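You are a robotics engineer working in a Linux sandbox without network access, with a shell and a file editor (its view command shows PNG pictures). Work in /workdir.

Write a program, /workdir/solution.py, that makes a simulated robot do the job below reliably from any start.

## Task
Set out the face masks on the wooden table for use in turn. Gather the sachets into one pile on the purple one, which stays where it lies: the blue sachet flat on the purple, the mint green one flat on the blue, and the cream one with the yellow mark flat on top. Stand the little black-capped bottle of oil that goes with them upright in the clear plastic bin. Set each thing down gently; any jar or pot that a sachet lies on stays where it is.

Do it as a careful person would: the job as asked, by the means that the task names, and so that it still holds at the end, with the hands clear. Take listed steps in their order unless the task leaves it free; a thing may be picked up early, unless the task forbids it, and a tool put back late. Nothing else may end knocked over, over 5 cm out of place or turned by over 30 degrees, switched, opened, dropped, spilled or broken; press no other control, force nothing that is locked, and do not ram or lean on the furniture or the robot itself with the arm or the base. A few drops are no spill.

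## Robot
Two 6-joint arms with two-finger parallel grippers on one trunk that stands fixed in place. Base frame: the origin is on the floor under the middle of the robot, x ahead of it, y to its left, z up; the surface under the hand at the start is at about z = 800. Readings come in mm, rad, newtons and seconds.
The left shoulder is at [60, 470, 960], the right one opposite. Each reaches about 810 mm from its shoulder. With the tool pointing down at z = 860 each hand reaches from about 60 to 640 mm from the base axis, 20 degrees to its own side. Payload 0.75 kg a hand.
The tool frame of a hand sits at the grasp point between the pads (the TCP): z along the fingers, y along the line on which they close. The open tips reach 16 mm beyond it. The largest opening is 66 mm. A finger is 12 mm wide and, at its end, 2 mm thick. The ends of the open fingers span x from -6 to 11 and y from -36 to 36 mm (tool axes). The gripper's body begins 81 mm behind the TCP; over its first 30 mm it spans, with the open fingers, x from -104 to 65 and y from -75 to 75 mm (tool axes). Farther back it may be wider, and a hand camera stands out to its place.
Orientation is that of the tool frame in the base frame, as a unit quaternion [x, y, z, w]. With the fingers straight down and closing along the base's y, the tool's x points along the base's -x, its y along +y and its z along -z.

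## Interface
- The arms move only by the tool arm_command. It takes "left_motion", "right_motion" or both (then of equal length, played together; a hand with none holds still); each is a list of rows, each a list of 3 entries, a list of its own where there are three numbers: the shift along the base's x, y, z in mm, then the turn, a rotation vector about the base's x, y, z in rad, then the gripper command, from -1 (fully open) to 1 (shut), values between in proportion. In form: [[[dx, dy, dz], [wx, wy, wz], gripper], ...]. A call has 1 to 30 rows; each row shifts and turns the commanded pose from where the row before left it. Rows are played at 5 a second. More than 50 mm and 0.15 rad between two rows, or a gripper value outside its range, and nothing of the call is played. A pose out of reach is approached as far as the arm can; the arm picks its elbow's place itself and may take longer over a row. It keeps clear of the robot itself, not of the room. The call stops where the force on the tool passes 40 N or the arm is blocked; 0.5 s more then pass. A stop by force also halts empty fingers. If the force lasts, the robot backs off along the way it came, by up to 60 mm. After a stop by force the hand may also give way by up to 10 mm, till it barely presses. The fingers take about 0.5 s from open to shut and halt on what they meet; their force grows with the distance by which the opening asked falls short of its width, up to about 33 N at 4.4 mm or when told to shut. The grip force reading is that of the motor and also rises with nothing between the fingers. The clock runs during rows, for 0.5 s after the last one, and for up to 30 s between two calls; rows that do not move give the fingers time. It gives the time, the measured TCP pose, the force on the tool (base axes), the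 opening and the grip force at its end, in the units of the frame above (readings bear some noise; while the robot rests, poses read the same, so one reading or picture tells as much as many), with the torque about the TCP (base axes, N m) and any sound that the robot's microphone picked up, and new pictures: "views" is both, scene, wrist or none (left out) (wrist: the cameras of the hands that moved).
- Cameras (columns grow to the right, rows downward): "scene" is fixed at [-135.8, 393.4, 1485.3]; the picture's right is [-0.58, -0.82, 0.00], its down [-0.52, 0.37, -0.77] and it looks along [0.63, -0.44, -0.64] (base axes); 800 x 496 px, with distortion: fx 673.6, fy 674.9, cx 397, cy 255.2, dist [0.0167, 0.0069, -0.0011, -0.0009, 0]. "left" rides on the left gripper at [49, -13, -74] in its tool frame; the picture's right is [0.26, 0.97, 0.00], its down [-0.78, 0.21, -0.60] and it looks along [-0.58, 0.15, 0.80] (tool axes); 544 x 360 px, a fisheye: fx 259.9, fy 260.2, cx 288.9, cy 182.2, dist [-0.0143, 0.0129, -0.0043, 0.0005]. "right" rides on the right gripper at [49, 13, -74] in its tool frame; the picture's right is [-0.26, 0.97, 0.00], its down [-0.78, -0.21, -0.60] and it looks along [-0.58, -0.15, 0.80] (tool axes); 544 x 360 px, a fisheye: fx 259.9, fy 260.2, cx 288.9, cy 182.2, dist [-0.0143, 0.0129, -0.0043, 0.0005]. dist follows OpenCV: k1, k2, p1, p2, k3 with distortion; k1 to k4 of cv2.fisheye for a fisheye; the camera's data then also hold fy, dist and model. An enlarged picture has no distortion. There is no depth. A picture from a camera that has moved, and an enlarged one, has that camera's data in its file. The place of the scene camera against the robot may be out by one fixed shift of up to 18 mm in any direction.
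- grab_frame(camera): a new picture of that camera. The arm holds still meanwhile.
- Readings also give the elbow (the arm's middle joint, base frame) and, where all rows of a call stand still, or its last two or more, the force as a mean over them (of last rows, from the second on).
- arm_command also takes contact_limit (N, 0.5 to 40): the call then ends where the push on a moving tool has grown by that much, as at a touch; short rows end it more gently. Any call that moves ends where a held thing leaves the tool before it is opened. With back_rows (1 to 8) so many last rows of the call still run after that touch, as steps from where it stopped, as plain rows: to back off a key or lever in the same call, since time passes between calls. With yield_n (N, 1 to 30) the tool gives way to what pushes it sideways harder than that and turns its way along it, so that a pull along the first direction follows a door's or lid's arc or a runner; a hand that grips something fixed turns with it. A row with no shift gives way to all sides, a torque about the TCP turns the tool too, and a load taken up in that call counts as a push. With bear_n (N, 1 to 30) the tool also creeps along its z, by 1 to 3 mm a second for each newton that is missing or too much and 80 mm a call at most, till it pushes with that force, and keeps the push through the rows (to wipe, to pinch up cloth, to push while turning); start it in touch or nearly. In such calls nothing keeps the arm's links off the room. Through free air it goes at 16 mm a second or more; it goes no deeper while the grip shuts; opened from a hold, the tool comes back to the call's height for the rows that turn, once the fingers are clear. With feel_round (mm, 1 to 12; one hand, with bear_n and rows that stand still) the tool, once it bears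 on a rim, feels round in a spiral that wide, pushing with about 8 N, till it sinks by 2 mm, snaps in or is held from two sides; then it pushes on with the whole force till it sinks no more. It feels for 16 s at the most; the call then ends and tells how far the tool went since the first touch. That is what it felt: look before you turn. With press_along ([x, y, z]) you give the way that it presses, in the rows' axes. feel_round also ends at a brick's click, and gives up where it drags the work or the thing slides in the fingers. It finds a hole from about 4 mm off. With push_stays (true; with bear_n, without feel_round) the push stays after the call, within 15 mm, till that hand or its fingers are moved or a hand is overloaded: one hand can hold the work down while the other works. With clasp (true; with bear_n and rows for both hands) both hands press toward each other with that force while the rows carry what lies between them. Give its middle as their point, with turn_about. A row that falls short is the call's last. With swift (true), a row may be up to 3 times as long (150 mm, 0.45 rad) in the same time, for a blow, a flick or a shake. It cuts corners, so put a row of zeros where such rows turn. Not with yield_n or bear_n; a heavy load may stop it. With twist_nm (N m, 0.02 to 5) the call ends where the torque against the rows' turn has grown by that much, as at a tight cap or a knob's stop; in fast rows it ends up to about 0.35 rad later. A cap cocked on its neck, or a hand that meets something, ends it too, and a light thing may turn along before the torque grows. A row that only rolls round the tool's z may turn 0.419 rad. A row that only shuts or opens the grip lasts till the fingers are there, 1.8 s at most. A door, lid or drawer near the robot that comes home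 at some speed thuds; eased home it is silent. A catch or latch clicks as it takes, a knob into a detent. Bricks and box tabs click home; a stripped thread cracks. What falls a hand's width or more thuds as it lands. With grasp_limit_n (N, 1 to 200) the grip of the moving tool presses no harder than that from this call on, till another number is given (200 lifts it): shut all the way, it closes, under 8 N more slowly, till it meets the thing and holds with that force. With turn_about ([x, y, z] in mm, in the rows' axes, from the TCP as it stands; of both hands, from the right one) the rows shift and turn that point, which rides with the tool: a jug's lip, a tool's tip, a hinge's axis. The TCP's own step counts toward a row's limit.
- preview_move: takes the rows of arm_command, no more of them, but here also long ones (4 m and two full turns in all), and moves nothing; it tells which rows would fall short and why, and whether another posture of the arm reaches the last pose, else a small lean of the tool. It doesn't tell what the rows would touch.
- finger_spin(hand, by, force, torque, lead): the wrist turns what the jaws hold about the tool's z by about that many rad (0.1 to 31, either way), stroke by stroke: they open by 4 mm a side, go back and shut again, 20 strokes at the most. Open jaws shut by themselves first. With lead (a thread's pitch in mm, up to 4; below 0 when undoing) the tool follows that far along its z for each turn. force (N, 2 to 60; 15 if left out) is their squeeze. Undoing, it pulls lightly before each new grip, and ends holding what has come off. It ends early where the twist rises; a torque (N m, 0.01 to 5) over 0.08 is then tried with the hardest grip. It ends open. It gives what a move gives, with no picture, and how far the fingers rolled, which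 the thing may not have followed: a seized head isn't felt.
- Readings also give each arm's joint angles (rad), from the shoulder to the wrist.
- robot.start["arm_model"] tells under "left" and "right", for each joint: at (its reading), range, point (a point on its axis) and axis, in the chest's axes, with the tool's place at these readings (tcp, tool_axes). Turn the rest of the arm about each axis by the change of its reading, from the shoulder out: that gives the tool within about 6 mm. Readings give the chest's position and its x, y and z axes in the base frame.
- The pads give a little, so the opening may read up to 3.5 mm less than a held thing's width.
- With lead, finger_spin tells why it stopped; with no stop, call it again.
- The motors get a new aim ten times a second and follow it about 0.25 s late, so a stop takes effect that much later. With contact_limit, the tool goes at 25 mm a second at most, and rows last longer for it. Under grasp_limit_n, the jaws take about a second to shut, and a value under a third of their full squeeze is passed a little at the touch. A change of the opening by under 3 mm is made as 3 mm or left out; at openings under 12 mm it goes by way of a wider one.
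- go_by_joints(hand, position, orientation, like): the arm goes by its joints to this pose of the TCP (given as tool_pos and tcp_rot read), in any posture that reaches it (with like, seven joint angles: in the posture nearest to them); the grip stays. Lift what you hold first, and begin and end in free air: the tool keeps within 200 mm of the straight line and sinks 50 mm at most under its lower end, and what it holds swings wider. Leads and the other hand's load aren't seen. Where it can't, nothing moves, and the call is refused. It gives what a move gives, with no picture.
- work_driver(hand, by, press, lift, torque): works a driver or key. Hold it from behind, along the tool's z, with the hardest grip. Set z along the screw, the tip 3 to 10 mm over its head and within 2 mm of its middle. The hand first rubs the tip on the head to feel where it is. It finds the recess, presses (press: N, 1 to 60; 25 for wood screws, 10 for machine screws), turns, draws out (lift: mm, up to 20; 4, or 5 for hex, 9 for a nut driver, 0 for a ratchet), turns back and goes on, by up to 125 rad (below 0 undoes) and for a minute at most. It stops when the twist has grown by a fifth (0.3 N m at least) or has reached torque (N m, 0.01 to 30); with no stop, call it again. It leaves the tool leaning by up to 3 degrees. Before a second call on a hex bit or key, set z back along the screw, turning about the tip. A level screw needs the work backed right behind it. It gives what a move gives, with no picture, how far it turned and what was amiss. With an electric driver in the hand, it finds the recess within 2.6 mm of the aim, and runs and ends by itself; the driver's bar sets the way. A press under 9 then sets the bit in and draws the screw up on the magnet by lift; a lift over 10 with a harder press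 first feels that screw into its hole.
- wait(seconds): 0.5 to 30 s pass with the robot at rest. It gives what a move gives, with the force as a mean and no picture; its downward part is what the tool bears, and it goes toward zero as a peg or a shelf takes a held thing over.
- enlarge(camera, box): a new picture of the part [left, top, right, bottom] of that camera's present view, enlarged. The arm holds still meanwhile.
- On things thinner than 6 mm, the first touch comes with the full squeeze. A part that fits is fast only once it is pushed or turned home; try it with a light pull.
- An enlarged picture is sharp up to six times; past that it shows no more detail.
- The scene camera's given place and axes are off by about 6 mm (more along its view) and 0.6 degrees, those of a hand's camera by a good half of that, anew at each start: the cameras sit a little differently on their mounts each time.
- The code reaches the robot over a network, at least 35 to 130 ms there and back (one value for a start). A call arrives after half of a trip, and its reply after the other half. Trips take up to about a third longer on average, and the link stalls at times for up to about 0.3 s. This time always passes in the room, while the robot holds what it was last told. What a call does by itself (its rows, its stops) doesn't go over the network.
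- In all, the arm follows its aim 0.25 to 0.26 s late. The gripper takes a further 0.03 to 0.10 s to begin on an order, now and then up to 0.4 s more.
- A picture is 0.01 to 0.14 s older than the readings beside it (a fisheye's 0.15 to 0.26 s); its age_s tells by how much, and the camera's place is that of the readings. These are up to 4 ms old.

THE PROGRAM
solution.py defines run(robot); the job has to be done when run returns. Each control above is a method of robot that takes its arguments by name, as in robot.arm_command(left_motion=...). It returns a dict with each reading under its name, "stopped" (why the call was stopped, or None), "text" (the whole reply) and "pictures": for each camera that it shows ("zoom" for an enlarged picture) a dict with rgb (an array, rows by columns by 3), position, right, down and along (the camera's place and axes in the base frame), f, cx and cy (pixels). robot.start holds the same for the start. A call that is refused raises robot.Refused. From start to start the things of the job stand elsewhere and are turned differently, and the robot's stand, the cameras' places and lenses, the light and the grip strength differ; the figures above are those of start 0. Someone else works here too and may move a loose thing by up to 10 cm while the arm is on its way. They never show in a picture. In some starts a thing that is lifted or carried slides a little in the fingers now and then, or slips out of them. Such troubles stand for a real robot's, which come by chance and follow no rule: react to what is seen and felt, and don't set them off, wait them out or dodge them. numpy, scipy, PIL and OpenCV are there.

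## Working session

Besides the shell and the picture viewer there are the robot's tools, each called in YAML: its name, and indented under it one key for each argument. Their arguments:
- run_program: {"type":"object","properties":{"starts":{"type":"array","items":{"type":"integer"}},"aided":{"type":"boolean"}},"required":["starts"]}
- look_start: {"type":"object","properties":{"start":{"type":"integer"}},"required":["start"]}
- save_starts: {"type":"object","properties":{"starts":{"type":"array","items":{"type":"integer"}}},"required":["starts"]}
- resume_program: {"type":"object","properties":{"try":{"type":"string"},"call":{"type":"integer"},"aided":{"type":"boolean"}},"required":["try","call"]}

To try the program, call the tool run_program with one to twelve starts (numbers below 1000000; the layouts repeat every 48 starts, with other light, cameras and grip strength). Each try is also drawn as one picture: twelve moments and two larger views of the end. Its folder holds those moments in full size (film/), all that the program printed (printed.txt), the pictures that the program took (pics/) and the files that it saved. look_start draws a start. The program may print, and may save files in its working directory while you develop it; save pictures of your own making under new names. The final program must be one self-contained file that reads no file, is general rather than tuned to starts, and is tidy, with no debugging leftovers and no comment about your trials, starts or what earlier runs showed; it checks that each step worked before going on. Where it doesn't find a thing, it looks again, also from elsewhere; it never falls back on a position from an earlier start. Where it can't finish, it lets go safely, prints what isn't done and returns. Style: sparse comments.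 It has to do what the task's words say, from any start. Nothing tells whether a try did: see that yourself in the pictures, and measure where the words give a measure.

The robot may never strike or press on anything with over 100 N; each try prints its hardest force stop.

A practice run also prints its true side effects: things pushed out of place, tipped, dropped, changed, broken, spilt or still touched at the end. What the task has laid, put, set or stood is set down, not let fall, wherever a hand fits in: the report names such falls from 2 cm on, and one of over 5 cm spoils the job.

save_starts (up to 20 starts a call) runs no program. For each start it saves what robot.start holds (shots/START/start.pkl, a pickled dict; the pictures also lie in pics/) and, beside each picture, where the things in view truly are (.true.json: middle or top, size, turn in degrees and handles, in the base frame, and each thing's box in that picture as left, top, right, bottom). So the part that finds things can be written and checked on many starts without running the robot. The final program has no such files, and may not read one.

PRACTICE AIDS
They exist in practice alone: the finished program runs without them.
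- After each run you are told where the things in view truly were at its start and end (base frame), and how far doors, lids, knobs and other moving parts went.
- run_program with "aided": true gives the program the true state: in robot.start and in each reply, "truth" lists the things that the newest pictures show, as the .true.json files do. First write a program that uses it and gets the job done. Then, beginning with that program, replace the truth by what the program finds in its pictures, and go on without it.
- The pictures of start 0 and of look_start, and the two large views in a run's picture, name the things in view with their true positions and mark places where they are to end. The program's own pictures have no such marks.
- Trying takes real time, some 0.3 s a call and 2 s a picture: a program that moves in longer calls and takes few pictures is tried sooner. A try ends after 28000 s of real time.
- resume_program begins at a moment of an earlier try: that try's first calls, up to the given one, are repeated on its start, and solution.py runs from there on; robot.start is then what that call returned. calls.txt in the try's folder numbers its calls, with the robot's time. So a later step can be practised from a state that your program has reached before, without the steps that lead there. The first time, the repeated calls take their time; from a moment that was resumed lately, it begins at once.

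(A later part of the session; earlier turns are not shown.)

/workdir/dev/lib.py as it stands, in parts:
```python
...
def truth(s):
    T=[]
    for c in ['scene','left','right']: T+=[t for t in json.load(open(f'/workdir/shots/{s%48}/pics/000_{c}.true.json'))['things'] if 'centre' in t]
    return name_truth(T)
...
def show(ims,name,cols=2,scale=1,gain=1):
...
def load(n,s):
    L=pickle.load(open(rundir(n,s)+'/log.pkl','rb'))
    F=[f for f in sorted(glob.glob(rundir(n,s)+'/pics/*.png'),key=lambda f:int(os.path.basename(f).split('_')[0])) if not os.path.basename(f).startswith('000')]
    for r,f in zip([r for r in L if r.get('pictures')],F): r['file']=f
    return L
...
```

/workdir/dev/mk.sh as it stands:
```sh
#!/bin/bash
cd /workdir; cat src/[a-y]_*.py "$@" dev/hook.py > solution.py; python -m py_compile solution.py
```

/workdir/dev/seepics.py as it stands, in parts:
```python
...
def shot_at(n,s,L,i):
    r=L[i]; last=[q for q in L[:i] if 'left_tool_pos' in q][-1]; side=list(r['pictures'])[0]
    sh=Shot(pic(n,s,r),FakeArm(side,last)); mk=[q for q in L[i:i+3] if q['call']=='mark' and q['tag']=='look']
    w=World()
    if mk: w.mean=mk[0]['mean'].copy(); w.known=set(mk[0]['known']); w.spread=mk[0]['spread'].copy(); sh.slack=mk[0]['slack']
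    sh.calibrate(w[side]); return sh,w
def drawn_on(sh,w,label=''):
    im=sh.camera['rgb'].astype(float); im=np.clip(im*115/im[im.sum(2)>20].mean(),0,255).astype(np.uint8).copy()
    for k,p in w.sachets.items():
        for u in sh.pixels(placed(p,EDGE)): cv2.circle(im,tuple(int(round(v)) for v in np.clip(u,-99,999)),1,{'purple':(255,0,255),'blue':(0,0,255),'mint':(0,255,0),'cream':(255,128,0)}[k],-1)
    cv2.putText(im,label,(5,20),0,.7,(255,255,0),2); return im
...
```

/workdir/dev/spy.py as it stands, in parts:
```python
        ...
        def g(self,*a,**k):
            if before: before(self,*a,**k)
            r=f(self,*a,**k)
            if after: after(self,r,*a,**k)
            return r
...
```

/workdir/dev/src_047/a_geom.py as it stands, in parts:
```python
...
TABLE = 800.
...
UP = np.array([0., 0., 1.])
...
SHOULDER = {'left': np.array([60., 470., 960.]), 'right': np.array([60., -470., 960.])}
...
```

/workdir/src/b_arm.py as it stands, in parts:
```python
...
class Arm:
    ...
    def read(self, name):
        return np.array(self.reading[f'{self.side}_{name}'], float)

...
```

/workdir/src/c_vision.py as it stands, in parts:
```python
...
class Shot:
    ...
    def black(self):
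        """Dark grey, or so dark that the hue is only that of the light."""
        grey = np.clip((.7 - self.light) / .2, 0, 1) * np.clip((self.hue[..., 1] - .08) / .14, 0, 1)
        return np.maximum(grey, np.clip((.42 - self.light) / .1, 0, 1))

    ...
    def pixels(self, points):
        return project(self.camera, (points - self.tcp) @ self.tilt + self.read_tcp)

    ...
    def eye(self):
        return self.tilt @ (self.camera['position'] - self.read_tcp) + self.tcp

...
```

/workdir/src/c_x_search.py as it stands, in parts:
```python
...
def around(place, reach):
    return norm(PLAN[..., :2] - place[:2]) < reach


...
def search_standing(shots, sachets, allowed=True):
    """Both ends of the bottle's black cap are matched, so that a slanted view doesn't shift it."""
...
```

View /workdir/view/a.png

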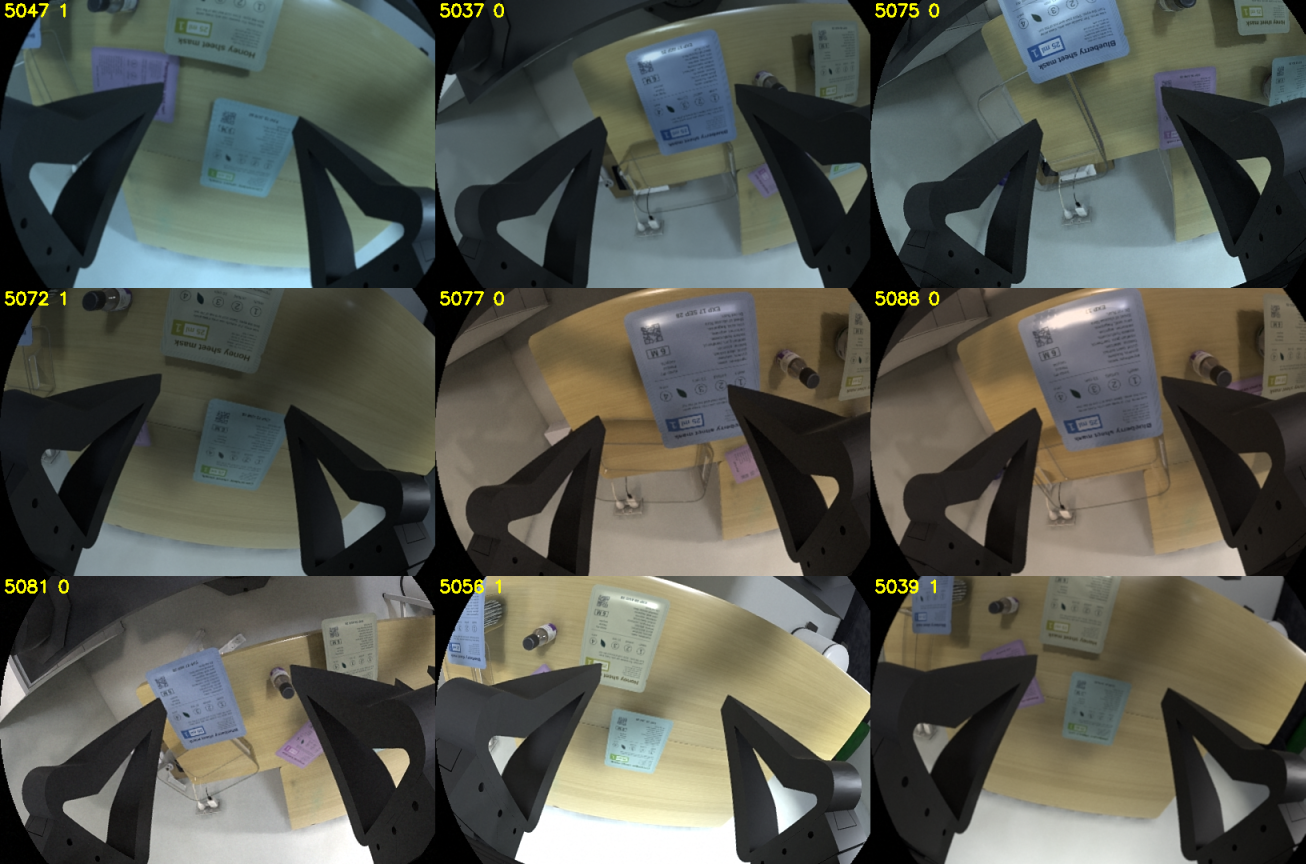

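```bash
cd /workdir; dev/mk.sh dev/spy.py; python - <<'E'
import numpy as np
R=np.load('/workdir/dev/casts.npy'); R=R[R[:,0]>=5000]
for c in (5,6): o=np.argsort(R[:,c]); print(R[o[:4]][:,[0,1,c]].round(1).tolist(),R[o[-3:]][:,[0,1,c]].round(1).tolist())
E
```

```text
[[5039.0, 0.0, 74.7], [5072.0, 1.0, 75.0], [5061.0, 1.0, 77.9], [5043.0, 1.0, 78.7]] [[5069.0, 1.0, 148.0], [5074.0, 0.0, 158.1], [5056.0, 1.0, 165.7]]
[[5000.0, 1.0, 2.4], [5030.0, 1.0, 2.6], [5047.0, 1.0, 2.6], [5044.0, 1.0, 2.6]] [[5026.0, 0.0, 8.0], [5085.0, 0.0, 8.1], [5081.0, 0.0, 8.7]]
```

run_program:
  starts: [5047,5037,5075,5072,5077,5088,5081,5056,5039,5033,5025,344]

```text
start 5047: the program ran to its end; ended at 365 s after 197 calls; force stops 0; side effects: none; picture: runs/056_start5047/film.png
truly, at the start (base frame, mm): oil dropper bottle middle [284.0, -60.0, 840.0], turned -90.0 degrees; clear organiser bin top [432.0, -244.0, 803.0], turned -65.0 degrees; face mask sachet middle [254.0, -200.0, 897.0], turned -90.0 degrees; face mask sachet middle [414.0, -50.0, 802.0], turned 0.0 degrees; face mask sachet middle [464.0, 150.0, 855.0], turned -90.0 degrees; face mask sachet middle [264.0, 80.0, 855.0], turned -90.0 degrees; lid middle [284.0, -60.0, 874.0], turned -90.0 degrees; face cream jar middle [464.0, 150.0, 825.0], turned -90.0 degrees; cotton bud pot middle [254.0, -200.0, 847.0], turned -90.0 degrees; clear organiser bin middle [432.0, -244.0, 837.0], turned -65.0 degrees
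truly, at the end (base frame, mm): oil dropper bottle middle [437.0, -241.0, 843.0], turned -49.0 degrees; clear organiser bin top [432.0, -244.0, 803.0], turned -65.0 degrees; face mask sachet middle [419.0, -49.0, 807.0]; face mask sachet middle [414.0, -50.0, 802.0], turned 0.0 degrees; face mask sachet middle [415.0, -34.0, 811.0]; face mask sachet middle [433.0, -46.0, 814.0]; lid middle [437.0, -241.0, 877.0], turned -49.0 degrees; cotton bud pot middle [254.0, -200.0, 847.0], turned -90.0 degrees; clear organiser bin middle [432.0, -244.0, 837.0], turned -65.0 degrees
views 9
bl ru f102 p20 w2.0/3 w2.0/2 >+29 p67/68 s0 (4 2 t6) 
mi lu f90 p20 w1.6/2 w2.0/1 >-75 p47/48 s0 (-13 1 t-1) 
cr lu f90 p20 w2.0/1 w1.8/0 >-25 p57/58 s0 (15 5 t-2) 
bottle r p85 w30.9 w30.8 dz-2 Done: the sachets are piled and the bottle stands in the bin.
M246

start 5037: the program ran to its end; ended at 328 s after 180 calls; force stops 0; side effects: none; picture: runs/056_start5037/film.png
truly, at the start (base frame, mm): oil dropper bottle middle [350.0, 25.0, 840.0], turned -90.0 degrees; clear organiser bin top [480.0, -165.0, 803.0], turned 0.0 degrees; face mask sachet middle [320.0, -115.0, 897.0], turned -90.0 degrees; face mask sachet middle [585.0, 68.0, 802.0], turned -155.0 degrees; face mask sachet middle [530.0, 235.0, 855.0], turned -90.0 degrees; face mask sachet middle [330.0, 165.0, 855.0], turned -90.0 degrees; lid middle [350.0, 25.0, 874.0], turned -90.0 degrees; clay mask jar middle [330.0, 165.0, 825.0], turned -90.0 degrees; cotton bud pot middle [320.0, -115.0, 847.0], turned -90.0 degrees; clear organiser bin middle [480.0, -165.0, 837.0], turned 0.0 degrees
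truly, at the end (base frame, mm): oil dropper bottle middle [482.0, -164.0, 843.0], turned -129.0 degrees; clear organiser bin top [480.0, -165.0, 803.0], turned 0.0 degrees; face mask sachet middle [583.0, 77.0, 807.0]; face mask sachet middle [585.0, 68.0, 802.0], turned -155.0 degrees; face mask sachet middle [585.0, 67.0, 811.0]; face mask sachet middle [589.0, 64.0, 815.0]
views 5
bl ru f90 p20 w2.1/0 w2.1/0 >+26 p38/39 s20 (2 9 t9) 
mi lu f90 p20 w1.3/0 w1.9/1 >-37 p57/58 s0 (8 -1 t-2) 
cr lu f90 p20 w2.1/0 w2.1/0 >-17 p47/48 s0 (4 -1 t-1) 
bottle r p85 w31.1 w31.1 dz-2 Done: the sachets are piled and the bottle stands in the bin.
M244

start 5075: the program ran to its end; ended at 310 s after 175 calls; force stops 0; side effects: none; picture: runs/056_start5075/film.png
truly, at the start (base frame, mm): oil dropper bottle middle [283.0, -10.0, 840.0], turned -90.0 degrees; clear organiser bin top [419.0, -242.0, 803.0], turned 93.0 degrees; face mask sachet middle [253.0, -150.0, 897.0], turned -90.0 degrees; face mask sachet middle [476.0, -7.0, 802.0], turned -95.0 degrees; face mask sachet middle [463.0, 200.0, 855.0], turned -90.0 degrees; face mask sachet middle [263.0, 130.0, 855.0], turned -90.0 degrees; lid middle [283.0, -10.0, 874.0], turned -90.0 degrees; cotton bud pot middle [253.0, -150.0, 847.0], turned -90.0 degrees; clay mask jar middle [263.0, 130.0, 825.0], turned -90.0 degrees; clear organiser bin middle [419.0, -242.0, 837.0], turned 93.0 degrees; face cream jar middle [463.0, 200.0, 825.0], turned -90.0 degrees
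truly, at the end (base frame, mm): oil dropper bottle middle [421.0, -238.0, 843.0], turned -77.0 degrees; clear organiser bin top [419.0, -242.0, 803.0], turned 93.0 degrees; face mask sachet middle [475.0, -6.0, 807.0]; face mask sachet middle [476.0, -7.0, 802.0], turned -95.0 degrees; face mask sachet middle [478.0, -2.0, 811.0]; face mask sachet middle [477.0, 3.0, 815.0]; lid middle [421.0, -238.0, 877.0], turned -77.0 degrees; clear organiser bin middle [419.0, -242.0, 837.0], turned 93.0 degrees
views 7
bl rd f0 p20 <bl0.40 w0.00?30><bl0.41 w0.00?33>w2.0/3 >+18 p57/58 s0 (-1 1 t0) 
mi lu f90 p20 w2.0/1 w2.0/1 >-108 p38/39 s0 (-5 0 t-2) 
cr lu f78 p20 w2.0/0 w1.2/2 >-109 p38/39 s0 (-7 -3 t-8) 
bottle r p85 w30.4 w30.4 dz-3 Done: the sachets are piled and the bottle stands in the bin.
M245

start 5072: the program ran to its end; ended at 337 s after 178 calls; force stops 0; side effects: none; picture: runs/056_start5072/film.png
truly, at the start (base frame, mm): oil dropper bottle middle [400.0, 110.0, 840.0], turned -90.0 degrees; clear organiser bin top [511.0, -128.0, 803.0], turned 2.0 degrees; face mask sachet middle [370.0, -30.0, 897.0], turned -90.0 degrees; face mask sachet middle [608.0, 88.0, 802.0], turned -169.0 degrees; face mask sachet middle [580.0, 320.0, 855.0], turned -90.0 degrees; face mask sachet middle [380.0, 250.0, 855.0], turned -90.0 degrees; clay mask jar middle [380.0, 250.0, 825.0], turned -90.0 degrees; lid middle [400.0, 110.0, 874.0], turned -90.0 degrees; cotton bud pot middle [370.0, -30.0, 847.0], turned -90.0 degrees; face cream jar middle [580.0, 320.0, 825.0], turned -90.0 degrees; clear organiser bin middle [511.0, -128.0, 837.0], turned 2.0 degrees
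truly, at the end (base frame, mm): oil dropper bottle middle [511.0, -129.0, 843.0], turned -137.0 degrees; clear organiser bin top [511.0, -128.0, 803.0], turned 2.0 degrees; face mask sachet middle [621.0, 84.0, 807.0]; face mask sachet middle [608.0, 88.0, 802.0], turned -169.0 degrees; face mask sachet middle [613.0, 90.0, 811.0]; face mask sachet middle [610.0, 94.0, 815.0]; lid middle [380.0, 249.0, 848.0], turned -90.0 degrees; clay mask jar middle [380.0, 249.0, 825.0], turned -90.0 degrees; lid middle [580.0, 318.0, 848.0], turned -90.0 degrees
views 5
bl lu f102 p20 w2.0/0 w2.0/1 >-15 p47/48 s0 o12 (2 -3 t6) 
mi lu f90 p20 w2.0/2 w2.0/1 >-64 p38/39 s0 (-3 1 t2) 
cr lu f90 p20 w2.0/2 w2.0/1 >-64 p38/39 s0 (-6 0 t1) 
bottle r p60 w31.2 w30.8 dz2 Done: the sachets are piled and the bottle stands in the bin.
M244

start 5077: the program ran to its end; ended at 321 s after 176 calls; force stops 0; side effects: none; picture: runs/056_start5077/film.png
truly, at the start (base frame, mm): oil dropper bottle middle [400.0, 74.0, 840.0], turned -90.0 degrees; clear organiser bin top [522.0, -176.0, 803.0], turned 167.0 degrees; face mask sachet middle [370.0, -66.0, 897.0], turned -90.0 degrees; face mask sachet middle [609.0, 52.0, 802.0], turned 14.0 degrees; face mask sachet middle [580.0, 284.0, 855.0], turned -90.0 degrees; face mask sachet middle [380.0, 214.0, 855.0], turned -90.0 degrees; cotton bud pot middle [370.0, -66.0, 847.0], turned -90.0 degrees; lid middle [400.0, 74.0, 874.0], turned -90.0 degrees; clear organiser bin middle [522.0, -176.0, 837.0], turned 167.0 degrees; clay mask jar middle [380.0, 214.0, 825.0], turned -90.0 degrees; face cream jar middle [580.0, 284.0, 825.0], turned -90.0 degrees
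truly, at the end (base frame, mm): oil dropper bottle middle [530.0, -157.0, 843.0], turned -71.0 degrees; clear organiser bin top [522.0, -176.0, 803.0], turned 167.0 degrees; face mask sachet middle [601.0, 62.0, 807.0]; face mask sachet middle [609.0, 52.0, 802.0], turned 14.0 degrees; face mask sachet middle [604.0, 59.0, 811.0]; face mask sachet middle [603.0, 59.0, 815.0]; lid middle [380.0, 214.0, 848.0], turned -90.0 degrees; clay mask jar middle [380.0, 214.0, 825.0], turned -90.0 degrees
views 5
bl lu f102 p20 w2.1/0 w1.8/0 >-17 p47/48 s0 o13 (0 3 t8) 
mi lu f90 p20 w1.8/0 w1.8/0 >-57 p38/39 s0 (-1 1 t-2) 
cr lu f90 p20 w1.8/0 w1.0/1 >-57 p38/39 s0 (-7 -1 t-1) 
bottle r p60 w29.6 w29.4 dz1 Done: the sachets are piled and the bottle stands in the bin.
M243

start 5088: the program ran to its end; ended at 315 s after 177 calls; force stops 0; side effects: none; picture: runs/056_start5088/film.png
truly, at the start (base frame, mm): oil dropper bottle middle [400.0, 64.0, 840.0], turned -90.0 degrees; face mask sachet middle [370.0, -76.0, 897.0], turned -90.0 degrees; face mask sachet middle [520.0, 162.0, 802.0], turned 95.0 degrees; face mask sachet middle [580.0, 274.0, 855.0], turned -90.0 degrees; face mask sachet middle [380.0, 204.0, 855.0], turned -90.0 degrees; cotton bud pot middle [370.0, -76.0, 847.0], turned -90.0 degrees; lid middle [400.0, 64.0, 874.0], turned -90.0 degrees; clear organiser bin middle [521.0, -115.0, 837.0], turned -176.0 degrees; clay mask jar middle [380.0, 204.0, 825.0], turned -90.0 degrees
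truly, at the end (base frame, mm): oil dropper bottle middle [523.0, -109.0, 843.0], turned -132.0 degrees; clear organiser bin top [521.0, -115.0, 803.0], turned -176.0 degrees; face mask sachet middle [543.0, 128.0, 806.0]; face mask sachet middle [520.0, 162.0, 802.0], turned 96.0 degrees; face mask sachet middle [562.0, 123.0, 809.0]; face mask sachet middle [540.0, 148.0, 814.0]; lid middle [380.0, 204.0, 848.0], turned -90.0 degrees
views 5
bl lu f102 p20 w1.9/3 w1.9/4 >+6 p67/68 s0 o32 <pu0.50 w0.00?46>(10 -5 t6) 
mi lu f114 p20 w1.1/1 w1.1/1 >-65 p57/58 s0 o20 (18 -21 t2) 
cr lu f90 p20 w1.1/0 w1.1/1 >-75 p38/68 s0 (-6 1 t1) 
bottle r p72 w30.2 w30.2 dz21 Done: the sachets are piled and the bottle stands in the bin.
M244

start 5081: the program ran to its end; ended at 323 s after 178 calls; force stops 0; side effects: none; picture: runs/056_start5081/film.png
truly, at the start (base frame, mm): oil dropper bottle middle [383.0, -60.0, 840.0], turned -90.0 degrees; clear organiser bin top [526.0, -259.0, 803.0], turned -158.0 degrees; face mask sachet middle [353.0, -200.0, 897.0], turned -90.0 degrees; face mask sachet middle [586.0, -9.0, 802.0], turned -142.0 degrees; face mask sachet middle [563.0, 150.0, 855.0], turned -90.0 degrees; face mask sachet middle [363.0, 80.0, 855.0], turned -90.0 degrees; clay mask jar middle [363.0, 80.0, 825.0], turned -90.0 degrees; lid middle [383.0, -60.0, 874.0], turned -90.0 degrees; cotton bud pot middle [353.0, -200.0, 847.0], turned -90.0 degrees; face cream jar middle [563.0, 150.0, 825.0], turned -90.0 degrees; clear organiser bin middle [526.0, -259.0, 837.0], turned -158.0 degrees
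truly, at the end (base frame, mm): oil dropper bottle middle [533.0, -261.0, 843.0], turned -113.0 degrees; clear organiser bin top [527.0, -263.0, 803.0], turned -158.0 degrees; face mask sachet middle [602.0, -31.0, 807.0]; face mask sachet middle [586.0, -9.0, 802.0], turned -142.0 degrees; face mask sachet middle [585.0, -11.0, 810.0]; face mask sachet middle [581.0, -11.0, 814.0]; cotton bud pot middle [353.0, -200.0, 847.0], turned -90.0 degrees; lid middle [533.0, -261.0, 877.0], turned -113.0 degrees; dial middle [0.0, -770.0, 868.0], turned to 0.0 degrees (shut 0.0, open 355.0)
truly, parts that move: dial turns from 0 (shut) to 355 (open) degrees: 0 at the start, 0 to 0 on the way, 0 at the end
views 6
bl ru f90 p20 w1.4/1 w2.1/1 >+31 p47/48 s0 (-2 -7 t-7) 
mi lu f90 p20 w2.1/1 w2.1/1 >-52 p47/48 s20 (-6 0 t-1) 
cr lu f90 p20 w2.4/0 w2.1/2 T0.21 >-22 p47/48 s20 (-5 -2 t-2) 
bottle r p85 w30.8 w30.4 dz-1 Done: the sachets are piled and the bottle stands in the bin.
M244

start 5056: the program ran to its end; ended at 374 s after 212 calls; force stops 0; side effects: none; picture: runs/056_start5056/film.png
truly, at the start (base frame, mm): oil dropper bottle middle [400.0, 70.0, 840.0], turned -90.0 degrees; clear organiser bin top [505.0, -180.0, 803.0], turned -177.0 degrees; face mask sachet middle [370.0, -70.0, 897.0], turned -90.0 degrees; face mask sachet middle [561.0, 46.0, 802.0], turned 44.0 degrees; face mask sachet middle [580.0, 280.0, 855.0], turned -90.0 degrees; face mask sachet middle [380.0, 210.0, 855.0], turned -90.0 degrees; cotton bud pot middle [370.0, -70.0, 847.0], turned -90.0 degrees; lid middle [400.0, 70.0, 874.0], turned -90.0 degrees; clear organiser bin middle [505.0, -180.0, 837.0], turned -177.0 degrees; clay mask jar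 middle [380.0, 210.0, 825.0], turned -90.0 degrees; face cream jar middle [580.0, 280.0, 825.0], turned -90.0 degrees
truly, at the end (base frame, mm): oil dropper bottle middle [508.0, -179.0, 843.0], turned -118.0 degrees; clear organiser bin top [505.0, -180.0, 803.0], turned -177.0 degrees; face mask sachet middle [564.0, 35.0, 806.0]; face mask sachet middle [561.0, 46.0, 802.0], turned 44.0 degrees; face mask sachet middle [560.0, 40.0, 811.0]; face mask sachet middle [558.0, 46.0, 815.0]; lid middle [380.0, 208.0, 848.0], turned -90.0 degrees; clay mask jar middle [380.0, 208.0, 825.0], turned -90.0 degrees; dial middle [-50.0, -720.0, 868.0], turned to 0.0 degrees (shut 0.0, open 355.0)
truly, parts that move: dial turns from 0 (shut) to 355 (open) degrees: 0 at the start, 0 to 0 on the way, 0 at the end
views 5
bl lu f102 p20 w2.0/2 w1.3/1 >-50 p57/58 s0 (13 -4 t11) 
mi lu f90 p20 w2.0/2 w2.0/3 >-70 p38/39 s0 (-2 -3 t-4) 
cr lu f90 p20 w2.0/3 w2.0/3 >-70 p38/39 s0 (-4 -2 t-3) 
bottle r p60 Setback: the right arm stopped: stopped in row 10 (right hand): the held thing left the tool; the commanded pose is now the measured one
@151 
bottle r p72 w30.4 w30.1 dz27 Done: the sachets are piled and the bottle stands in the bin.
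M246

start 5039: the program ran to its end; ended at 695 s after 418 calls; force stops 0; side effects: none; picture: runs/056_start5039/film.png
truly, at the start (base frame, mm): oil dropper bottle middle [350.0, 182.0, 840.0], turned -90.0 degrees; clear organiser bin top [454.0, -113.0, 803.0], turned 76.0 degrees; face mask sachet middle [320.0, 42.0, 897.0], turned -90.0 degrees; face mask sachet middle [515.0, 195.0, 802.0], turned -64.0 degrees; face mask sachet middle [530.0, 392.0, 855.0], turned -90.0 degrees; face mask sachet middle [330.0, 322.0, 855.0], turned -90.0 degrees; cotton bud pot middle [320.0, 42.0, 847.0], turned -90.0 degrees; lid middle [350.0, 182.0, 874.0], turned -90.0 degrees; clear organiser bin middle [454.0, -113.0, 837.0], turned 76.0 degrees; clay mask jar middle [330.0, 322.0, 825.0], turned -90.0 degrees
truly, at the end (base frame, mm): oil dropper bottle middle [350.0, 182.0, 840.0], turned -90.0 degrees; clear organiser bin top [454.0, -113.0, 803.0], turned 76.0 degrees; face mask sachet middle [512.0, 191.0, 807.0]; face mask sachet middle [515.0, 195.0, 802.0], turned -64.0 degrees; face mask sachet middle [514.0, 198.0, 811.0]; face mask sachet middle [516.0, 201.0, 815.0]; lid middle [330.0, 322.0, 848.0], turned -90.0 degrees; clay mask jar middle [330.0, 322.0, 825.0], turned -90.0 degrees; lid middle [530.0, 390.0, 848.0], turned -90.0 degrees; face cream jar middle [530.0, 390.0, 825.0], turned -90.0 degrees; lid middle [350.0, 182.0, 874.0], turned -90.0 degrees
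views 8
bl ld f0 p20 w1.9/0 >+18 p47/68 s0 (-4 -3 t-2) 
mi lu f90 p20 w1.9/1 w1.9/1 >-72 p38/68 s0 (-5 3 t3) 
cr lu f90 p20 w1.6/1 w1.9/1 >-61 p38/68 s0 (-4 4 t-3) 
bottle r p85 Setback: the bottle is not where it was
@206 Setback: the bottle is not to be seen
@305 
bottle r p72 Setback: the bottle is not where it was
@377 
bottle r p85 Setback: the fingers are not well round the bottle
@414 Not done: the bottle does not stand in the bin
M245

start 5033: the program ran to its end; ended at 331 s after 182 calls; force stops 0; side effects: none; picture: runs/056_start5033/film.png
truly, at the start (base frame, mm): oil dropper bottle middle [383.0, -60.0, 840.0], turned -90.0 degrees; clear organiser bin top [526.0, -259.0, 803.0], turned -158.0 degrees; face mask sachet middle [353.0, -200.0, 897.0], turned -90.0 degrees; face mask sachet middle [586.0, -9.0, 802.0], turned -142.0 degrees; face mask sachet middle [563.0, 150.0, 855.0], turned -90.0 degrees; face mask sachet middle [363.0, 80.0, 855.0], turned -90.0 degrees; lid middle [383.0, -60.0, 874.0], turned -90.0 degrees; cotton bud pot middle [353.0, -200.0, 847.0], turned -90.0 degrees; clear organiser bin middle [526.0, -259.0, 837.0], turned -158.0 degrees
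truly, at the end (base frame, mm): oil dropper bottle middle [528.0, -254.0, 843.0], turned -117.0 degrees; clear organiser bin top [526.0, -259.0, 803.0], turned -158.0 degrees; face mask sachet middle [602.0, -26.0, 807.0]; face mask sachet middle [586.0, -9.0, 802.0], turned -142.0 degrees; face mask sachet middle [591.0, -18.0, 811.0]; face mask sachet middle [590.0, -8.0, 815.0]; cotton bud pot middle [353.0, -199.0, 847.0], turned -90.0 degrees; lid middle [528.0, -254.0, 877.0], turned -117.0 degrees; dial middle [0.0, -770.0, 868.0], turned to 0.0 degrees (shut 0.0, open 355.0)
truly, parts that move: dial turns from 0 (shut) to 355 (open) degrees: 0 at the start, 0 to 0 on the way, 0 at the end
views 6
bl ru f90 p20 w1.6/1 w1.2/1 >+30 p47/48 s0 (-4 -2 t1) 
mi lu f90 p20 w0.9/1 w1.6/1 >-52 p47/48 s20 (-5 -1 t2) 
cr lu f90 p20 w1.2/2 w1.9/1 T0.21 >-22 p47/48 s20 (-6 9 t1) 
bottle r p85 w30.7 w30.7 dz2 Done: the sachets are piled and the bottle stands in the bin.
M246

start 5025: the program ran to its end; ended at 303 s after 175 calls; force stops 0; side effects: none; picture: runs/056_start5025/film.png
truly, at the start (base frame, mm): oil dropper bottle middle [400.0, 1.0, 840.0], turned -90.0 degrees; clear organiser bin top [520.0, -190.0, 803.0], turned -1.0 degrees; face mask sachet middle [370.0, -139.0, 897.0], turned -90.0 degrees; face mask sachet middle [635.0, 62.0, 802.0], turned -57.0 degrees; face mask sachet middle [580.0, 211.0, 855.0], turned -90.0 degrees; face mask sachet middle [380.0, 141.0, 855.0], turned -90.0 degrees; cotton bud pot middle [370.0, -139.0, 847.0], turned -90.0 degrees; lid middle [400.0, 1.0, 874.0], turned -90.0 degrees; clay mask jar middle [380.0, 141.0, 825.0], turned -90.0 degrees; clear organiser bin middle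 [520.0, -190.0, 837.0], turned -1.0 degrees; face cream jar middle [580.0, 211.0, 825.0], turned -90.0 degrees
truly, at the end (base frame, mm): oil dropper bottle middle [523.0, -186.0, 843.0], turned -125.0 degrees; clear organiser bin top [518.0, -187.0, 803.0], turned -1.0 degrees; face mask sachet middle [631.0, 66.0, 807.0]; face mask sachet middle [635.0, 62.0, 802.0], turned -57.0 degrees; face mask sachet middle [633.0, 59.0, 811.0]; face mask sachet middle [634.0, 59.0, 815.0]
views 5
bl ld f166 p16 w1.9/1 Tnan >+5 p38/39 s45 (0 3 t-1) 
mi lu f90 p20 w1.6/0 w1.9/1 >-35 p47/48 s0 (2 -4 t-2) 
cr lu f90 p20 w1.9/0 w1.2/1 >-36 p47/48 s0 (0 -3 t1) 
bottle r p85 w30.7 w30.4 dz-5 Done: the sachets are piled and the bottle stands in the bin.
M246

start 344: the program ran to its end; ended at 346 s after 191 calls; force stops 0; side effects: none; picture: runs/056_start344/film.png
truly, at the start (base frame, mm): oil dropper bottle middle [400.0, 119.0, 840.0], turned -90.0 degrees; clear organiser bin top [524.0, -116.0, 803.0], turned -4.0 degrees; face mask sachet middle [370.0, -21.0, 897.0], turned -90.0 degrees; face mask sachet middle [595.0, 160.0, 802.0], turned -164.0 degrees; face mask sachet middle [580.0, 329.0, 855.0], turned -90.0 degrees; face mask sachet middle [380.0, 259.0, 855.0], turned -90.0 degrees; cotton bud pot middle [370.0, -21.0, 847.0], turned -90.0 degrees; lid middle [400.0, 119.0, 874.0], turned -90.0 degrees; clear organiser bin middle [524.0, -116.0, 837.0], turned -4.0 degrees; clay mask jar middle [380.0, 259.0, 825.0], turned -90.0 degrees; face cream jar middle [580.0, 329.0, 825.0], turned -90.0 degrees
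truly, at the end (base frame, mm): oil dropper bottle middle [534.0, -88.0, 843.0], turned -61.0 degrees; clear organiser bin top [524.0, -116.0, 803.0], turned -4.0 degrees; face mask sachet middle [612.0, 158.0, 807.0]; face mask sachet middle [595.0, 160.0, 802.0], turned -164.0 degrees; face mask sachet middle [606.0, 155.0, 811.0]; face mask sachet middle [606.0, 153.0, 815.0]; lid middle [380.0, 256.0, 848.0], turned -90.0 degrees; clay mask jar middle [380.0, 256.0, 825.0], turned -90.0 degrees; lid middle [580.0, 326.0, 848.0], turned -90.0 degrees; dial middle [-50.0, -720.0, 868.0], turned to 0.0 degrees (shut 0.0, open 355.0)
truly, parts that move: dial turns from 0 (shut) to 355 (open) degrees: 0 at the start, 0 to 0 on the way, 0 at the end
views 5
bl lu f102 p20 w0.8/24 w1.9/1 >+0 p57/58 s0 (10 -2 t7) 
mi lu f90 p20 w1.9/2 w1.9/3 ~75 >+0 p57/58 s0 (4 -4 t0) 
cr lu f90 p20 w1.0/0 w1.3/0 >-10 p57/58 s0 (6 -4 t2) 
bottle r p50 w31.0 w30.7 dz15 Done: the sachets are piled and the bottle stands in the bin.
M243
```

```bash
cd /workdir; export OMP_NUM_THREADS=1 OPENBLAS_NUM_THREADS=1; cat > dev/bseek.py <<'E'
exec(open('/workdir/dev/seepics.py').read().split("if __name__")[0])
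n,s,a,b=map(int,sys.argv[1:5]); L=load(n,s); ims=[]; T=truth(s); tb=np.r_[T['bottle'][:2],TABLE,0]
for i,r in enumerate(L):
    if a<=r['n']<=b and r.get('file') and list(r['pictures'])[0] in SHOULDER:
        sh,w=shot_at(n,s,L,i)
        sc,pl=search_standing([sh],w.sachets,around(tb,25)); g=search_standing([sh],w.sachets)
        print(r['n'],sh.side,'near truth %.2f'%sc,(pl-tb)[:2],'best %.2f'%g[0],g[1][:2],'est',w['bottle'].round(),'bottle' in w.known,'eye',sh.eye.round())
        im=drawn_on(sh,w,str(r['n'])); u=sh.pixels(w['bottle'][:3]+83*UP); cv2.circle(im,tuple(int(v) for v in np.clip(u,-99,999)),12,(255,0,0),1)
        ims+=[im,sh.black()*255*sh.clear]
show(ims[:int(sys.argv[5]) if len(sys.argv)>5 else 12],'a',cols=4,scale=.7)
E
python dev/bseek.py 56 5039 150 240 16
```

```text
152 right near truth 0.69 [-5.   0.5] best 0.72 [ 465. -350.] est [ 519. -134.  800.    0.] False eye [ 289. -340. 1146.]
155 right near truth 0.00 [15.   5.5] best 0.65 [ 622.5 -470. ] est [ 519. -134.  800.    0.] False eye [ 438. -405. 1214.]
158 right near truth 0.00 [22.5  0.5] best 0.69 [ 527.5 -452.5] est [ 519. -134.  800.    0.] False eye [ 346. -386. 1135.]
161 right near truth 0.73 [-5.   0.5] best 0.73 [345.  182.5] est [ 519. -133.  800.    0.] False eye [ 371. -291. 1206.]
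164 right near truth 0.00 [22.5  0.5] best 0.70 [ 615.  -442.5] est [ 519. -133.  800.    0.] False eye [ 444. -365. 1186.]
167 right near truth 0.09 [ 7.5 10.5] best 0.67 [ 500.  -437.5] est [ 519. -133.  800.    0.] False eye [ 300. -362. 1145.]
170 right near truth 0.00 [12.5  3. ] best 0.65 [ 615.  -427.5] est [ 519. -133.  800.    0.] False eye [ 429. -335. 1214.]
173 right near truth 0.00 [20. -7.] best 0.64 [ 587.5 -460. ] est [ 519. -133.  800.    0.] False eye [ 391. -384. 1205.]
176 right near truth 0.72 [-2.5  3. ] best 0.72 [ 540. -260.] est [ 519. -133.  800.    0.] False eye [ 389. -205. 1161.]
179 right near truth 0.00 [22.5 -9.5] best 0.68 [ 632.5 -450. ] est [ 519. -133.  800.    0.] False eye [ 471. -374. 1187.]
182 right near truth 0.00 [22.5  3. ] best 0.69 [ 520. -440.] est [ 519. -133.  800.    0.] False eye [ 325. -366. 1145.]
185 right near truth 0.00 [ 7.5 23. ] best 0.70 [ 510.  -477.5] est [ 519. -133.  800.    0.] False eye [ 313. -425. 1145.]
188 right near truth 0.00 [-5.  20.5] best 0.69 [ 592.5 -440. ] est [ 519. -133.  800.    0.] False eye [ 425. -367. 1155.]
191 right near truth 0.00 [  7.5 -22. ] best 0.77 [ 520.  -282.5] est [ 519. -133.  800.    0.] False eye [ 310. -227. 1231.]
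194 right near truth 0.00 [ -2.5 -14.5] best 0.69 [ 615. -465.] est [ 519. -133.  800.    0.] False eye [ 448. -396. 1186.]
197 right near truth 0.00 [10.   5.5] best 0.67 [ 562.5 -447.5] est [ 519. -133.  800.    0.] False eye [ 361. -370. 1187.]
200 right near truth 0.00 [ 17.5 -12. ] best 0.72 [ 562.5 -367.5] est [ 519. -133.  800.    0.] False eye [ 440. -376. 1215.]
203 right near truth 0.00 [22.5  0.5] best 0.76 [ 637.5 -447.5] est [ 519. -133.  800.    0.] False eye [ 510. -386. 1133.]
206 right near truth 0.00 [20.  -4.5] best 0.76 [ 615. -420.] est [ 628. -450.  800.    0.] True eye [ 550. -440. 1064.]
209 right near truth 0.08 [-15.   -9.5] best 0.82 [ 530. -225.] est [ 628. -450.  800.    0.] False eye [ 397. -159. 1125.]
212 right near truth 0.74 [-2.5  0.5] best 0.74 [347.5 182.5] est [ 628. -450.  800.    0.] False eye [ 363. -189. 1071.]
215 right near truth 0.09 [ -2.5 -24.5] best 0.73 [ 530. -270.] est [ 628. -450.  800.    0.] False eye [ 384. -221. 1172.]
218 right near truth 0.00 [-22.5  -2. ] best 0.71 [ 565.  -417.5] est [ 628. -450.  800.    0.] False eye [ 450. -456. 1203.]
221 right near truth 0.00 [-22.5  10.5] best 0.72 [ 567.5 -405. ] est [ 628. -450.  800.    0.] False eye [ 459. -433. 1185.]
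224 right near truth 0.00 [-10.    0.5] best 0.67 [ 570.  -467.5] est [ 628. -450.  800.    0.] False eye [ 373. -402. 1187.]
227 right near truth 0.00 [ 15.  -19.5] best 0.76 [ 537.5 -442.5] est [ 628. -450.  800.    0.] False eye [ 459. -416. 1214.]
230 right near truth 0.00 [-7.5 13. ] best 0.79 [ 627.5 -512.5] est [ 628. -450.  800.    0.] False eye [ 496. -479. 1135.]
233 right near truth 0.00 [22.5 -9.5] best 0.68 [ 550.  -407.5] est [ 628. -450.  800.    0.] False eye [ 427. -440. 1203.]
236 right near truth 0.00 [-2.5 23. ] best 0.71 [ 540. -425.] est [ 628. -450.  800.    0.] False eye [ 412. -464. 1186.]
239 right near truth 0.00 [12.5  0.5] best 0.68 [ 537.5 -487.5] est [ 628. -450.  800.    0.] False eye [ 323. -432. 1187.]
```

View /workdir/view/a.png

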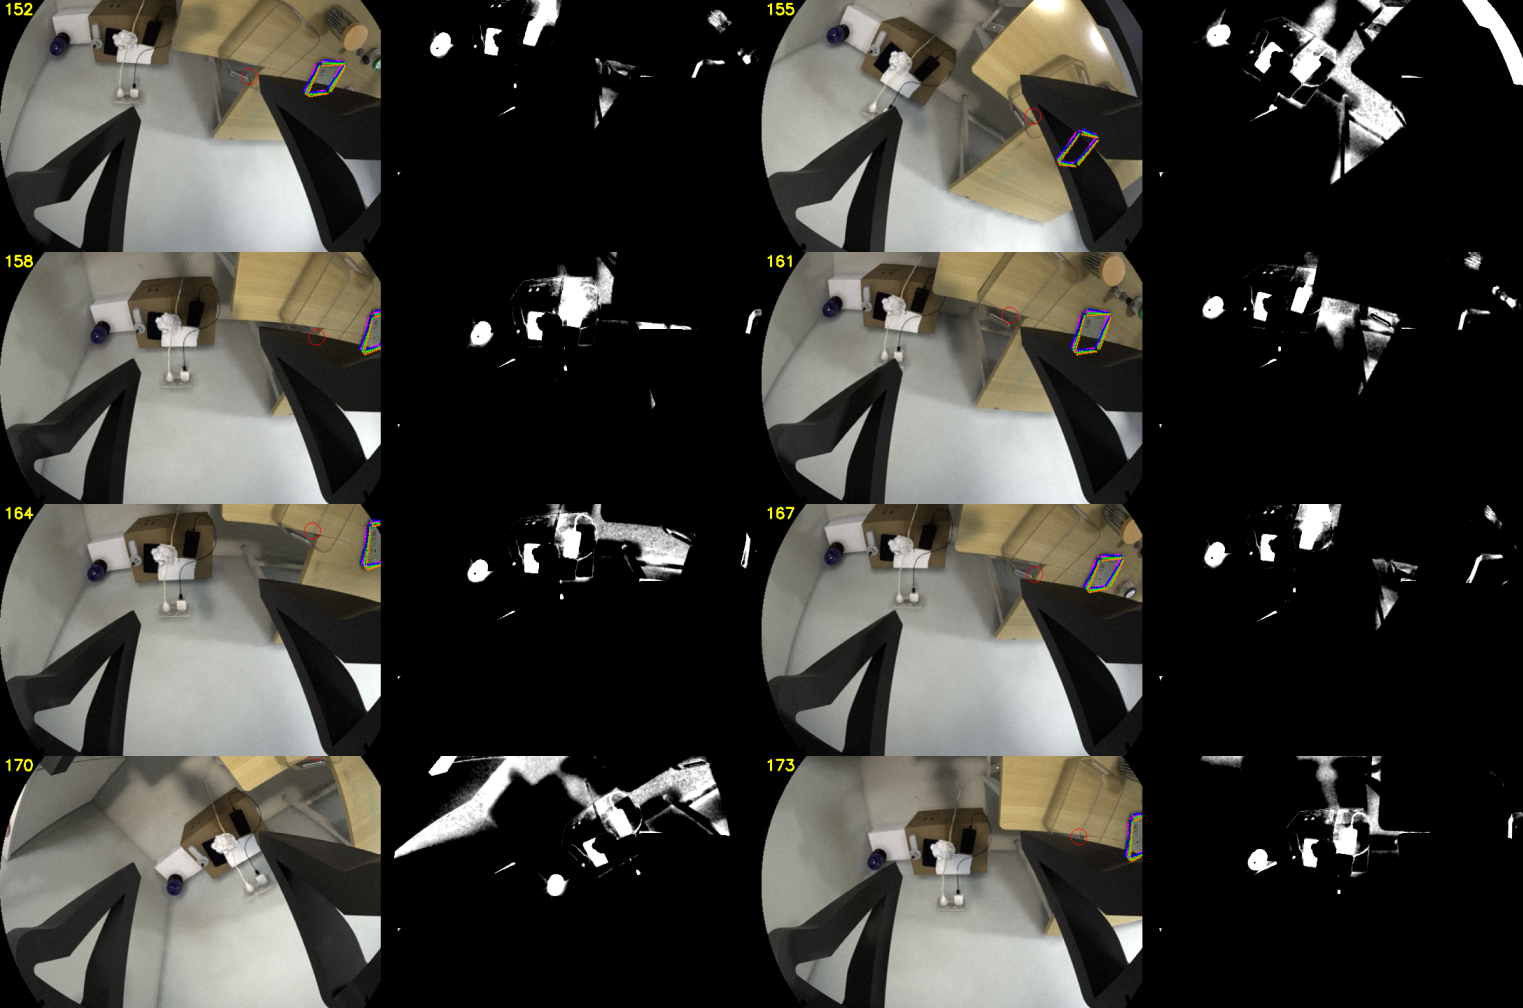

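```bash
cd /workdir; export OMP_NUM_THREADS=1 OPENBLAS_NUM_THREADS=1; python dev/bseek.py 56 5039 0 30 16
```

```text
6 left near truth 0.89 [-7.5 -2. ] best 0.89 [342.5 180. ] est [0. 0. 0. 0.] False eye [ 313.  279. 1222.]
9 left near truth 0.00 [15.  -4.5] best 0.56 [567.5  50. ] est [0. 0. 0. 0.] False eye [ 413.  262. 1190.]
12 left near truth 0.01 [ 20.  -14.5] best 0.59 [507.5 -57.5] est [0. 0. 0. 0.] False eye [ 312.  134. 1188.]
16 right near truth 0.00 [-12.5  20.5] best 0.75 [ 497.5 -285. ] est [0. 0. 0. 0.] False eye [ 308. -226. 1216.]
19 right near truth 0.52 [-7.5 -4.5] best 0.72 [ 525. -310.] est [0. 0. 0. 0.] False eye [ 362. -269. 1183.]
22 right near truth 0.73 [-5.  -4.5] best 0.73 [345.  177.5] est [0. 0. 0. 0.] False eye [ 250.  -94. 1167.]
26 left near truth 0.51 [-7.5 -2. ] best 0.61 [375.  232.5] est [0. 0. 0. 0.] False eye [ 283.  368. 1169.]
29 left near truth 0.74 [-7.5 -2. ] best 0.74 [342.5 180. ] est [0. 0. 0. 0.] False eye [ 287.  402. 1224.]
```

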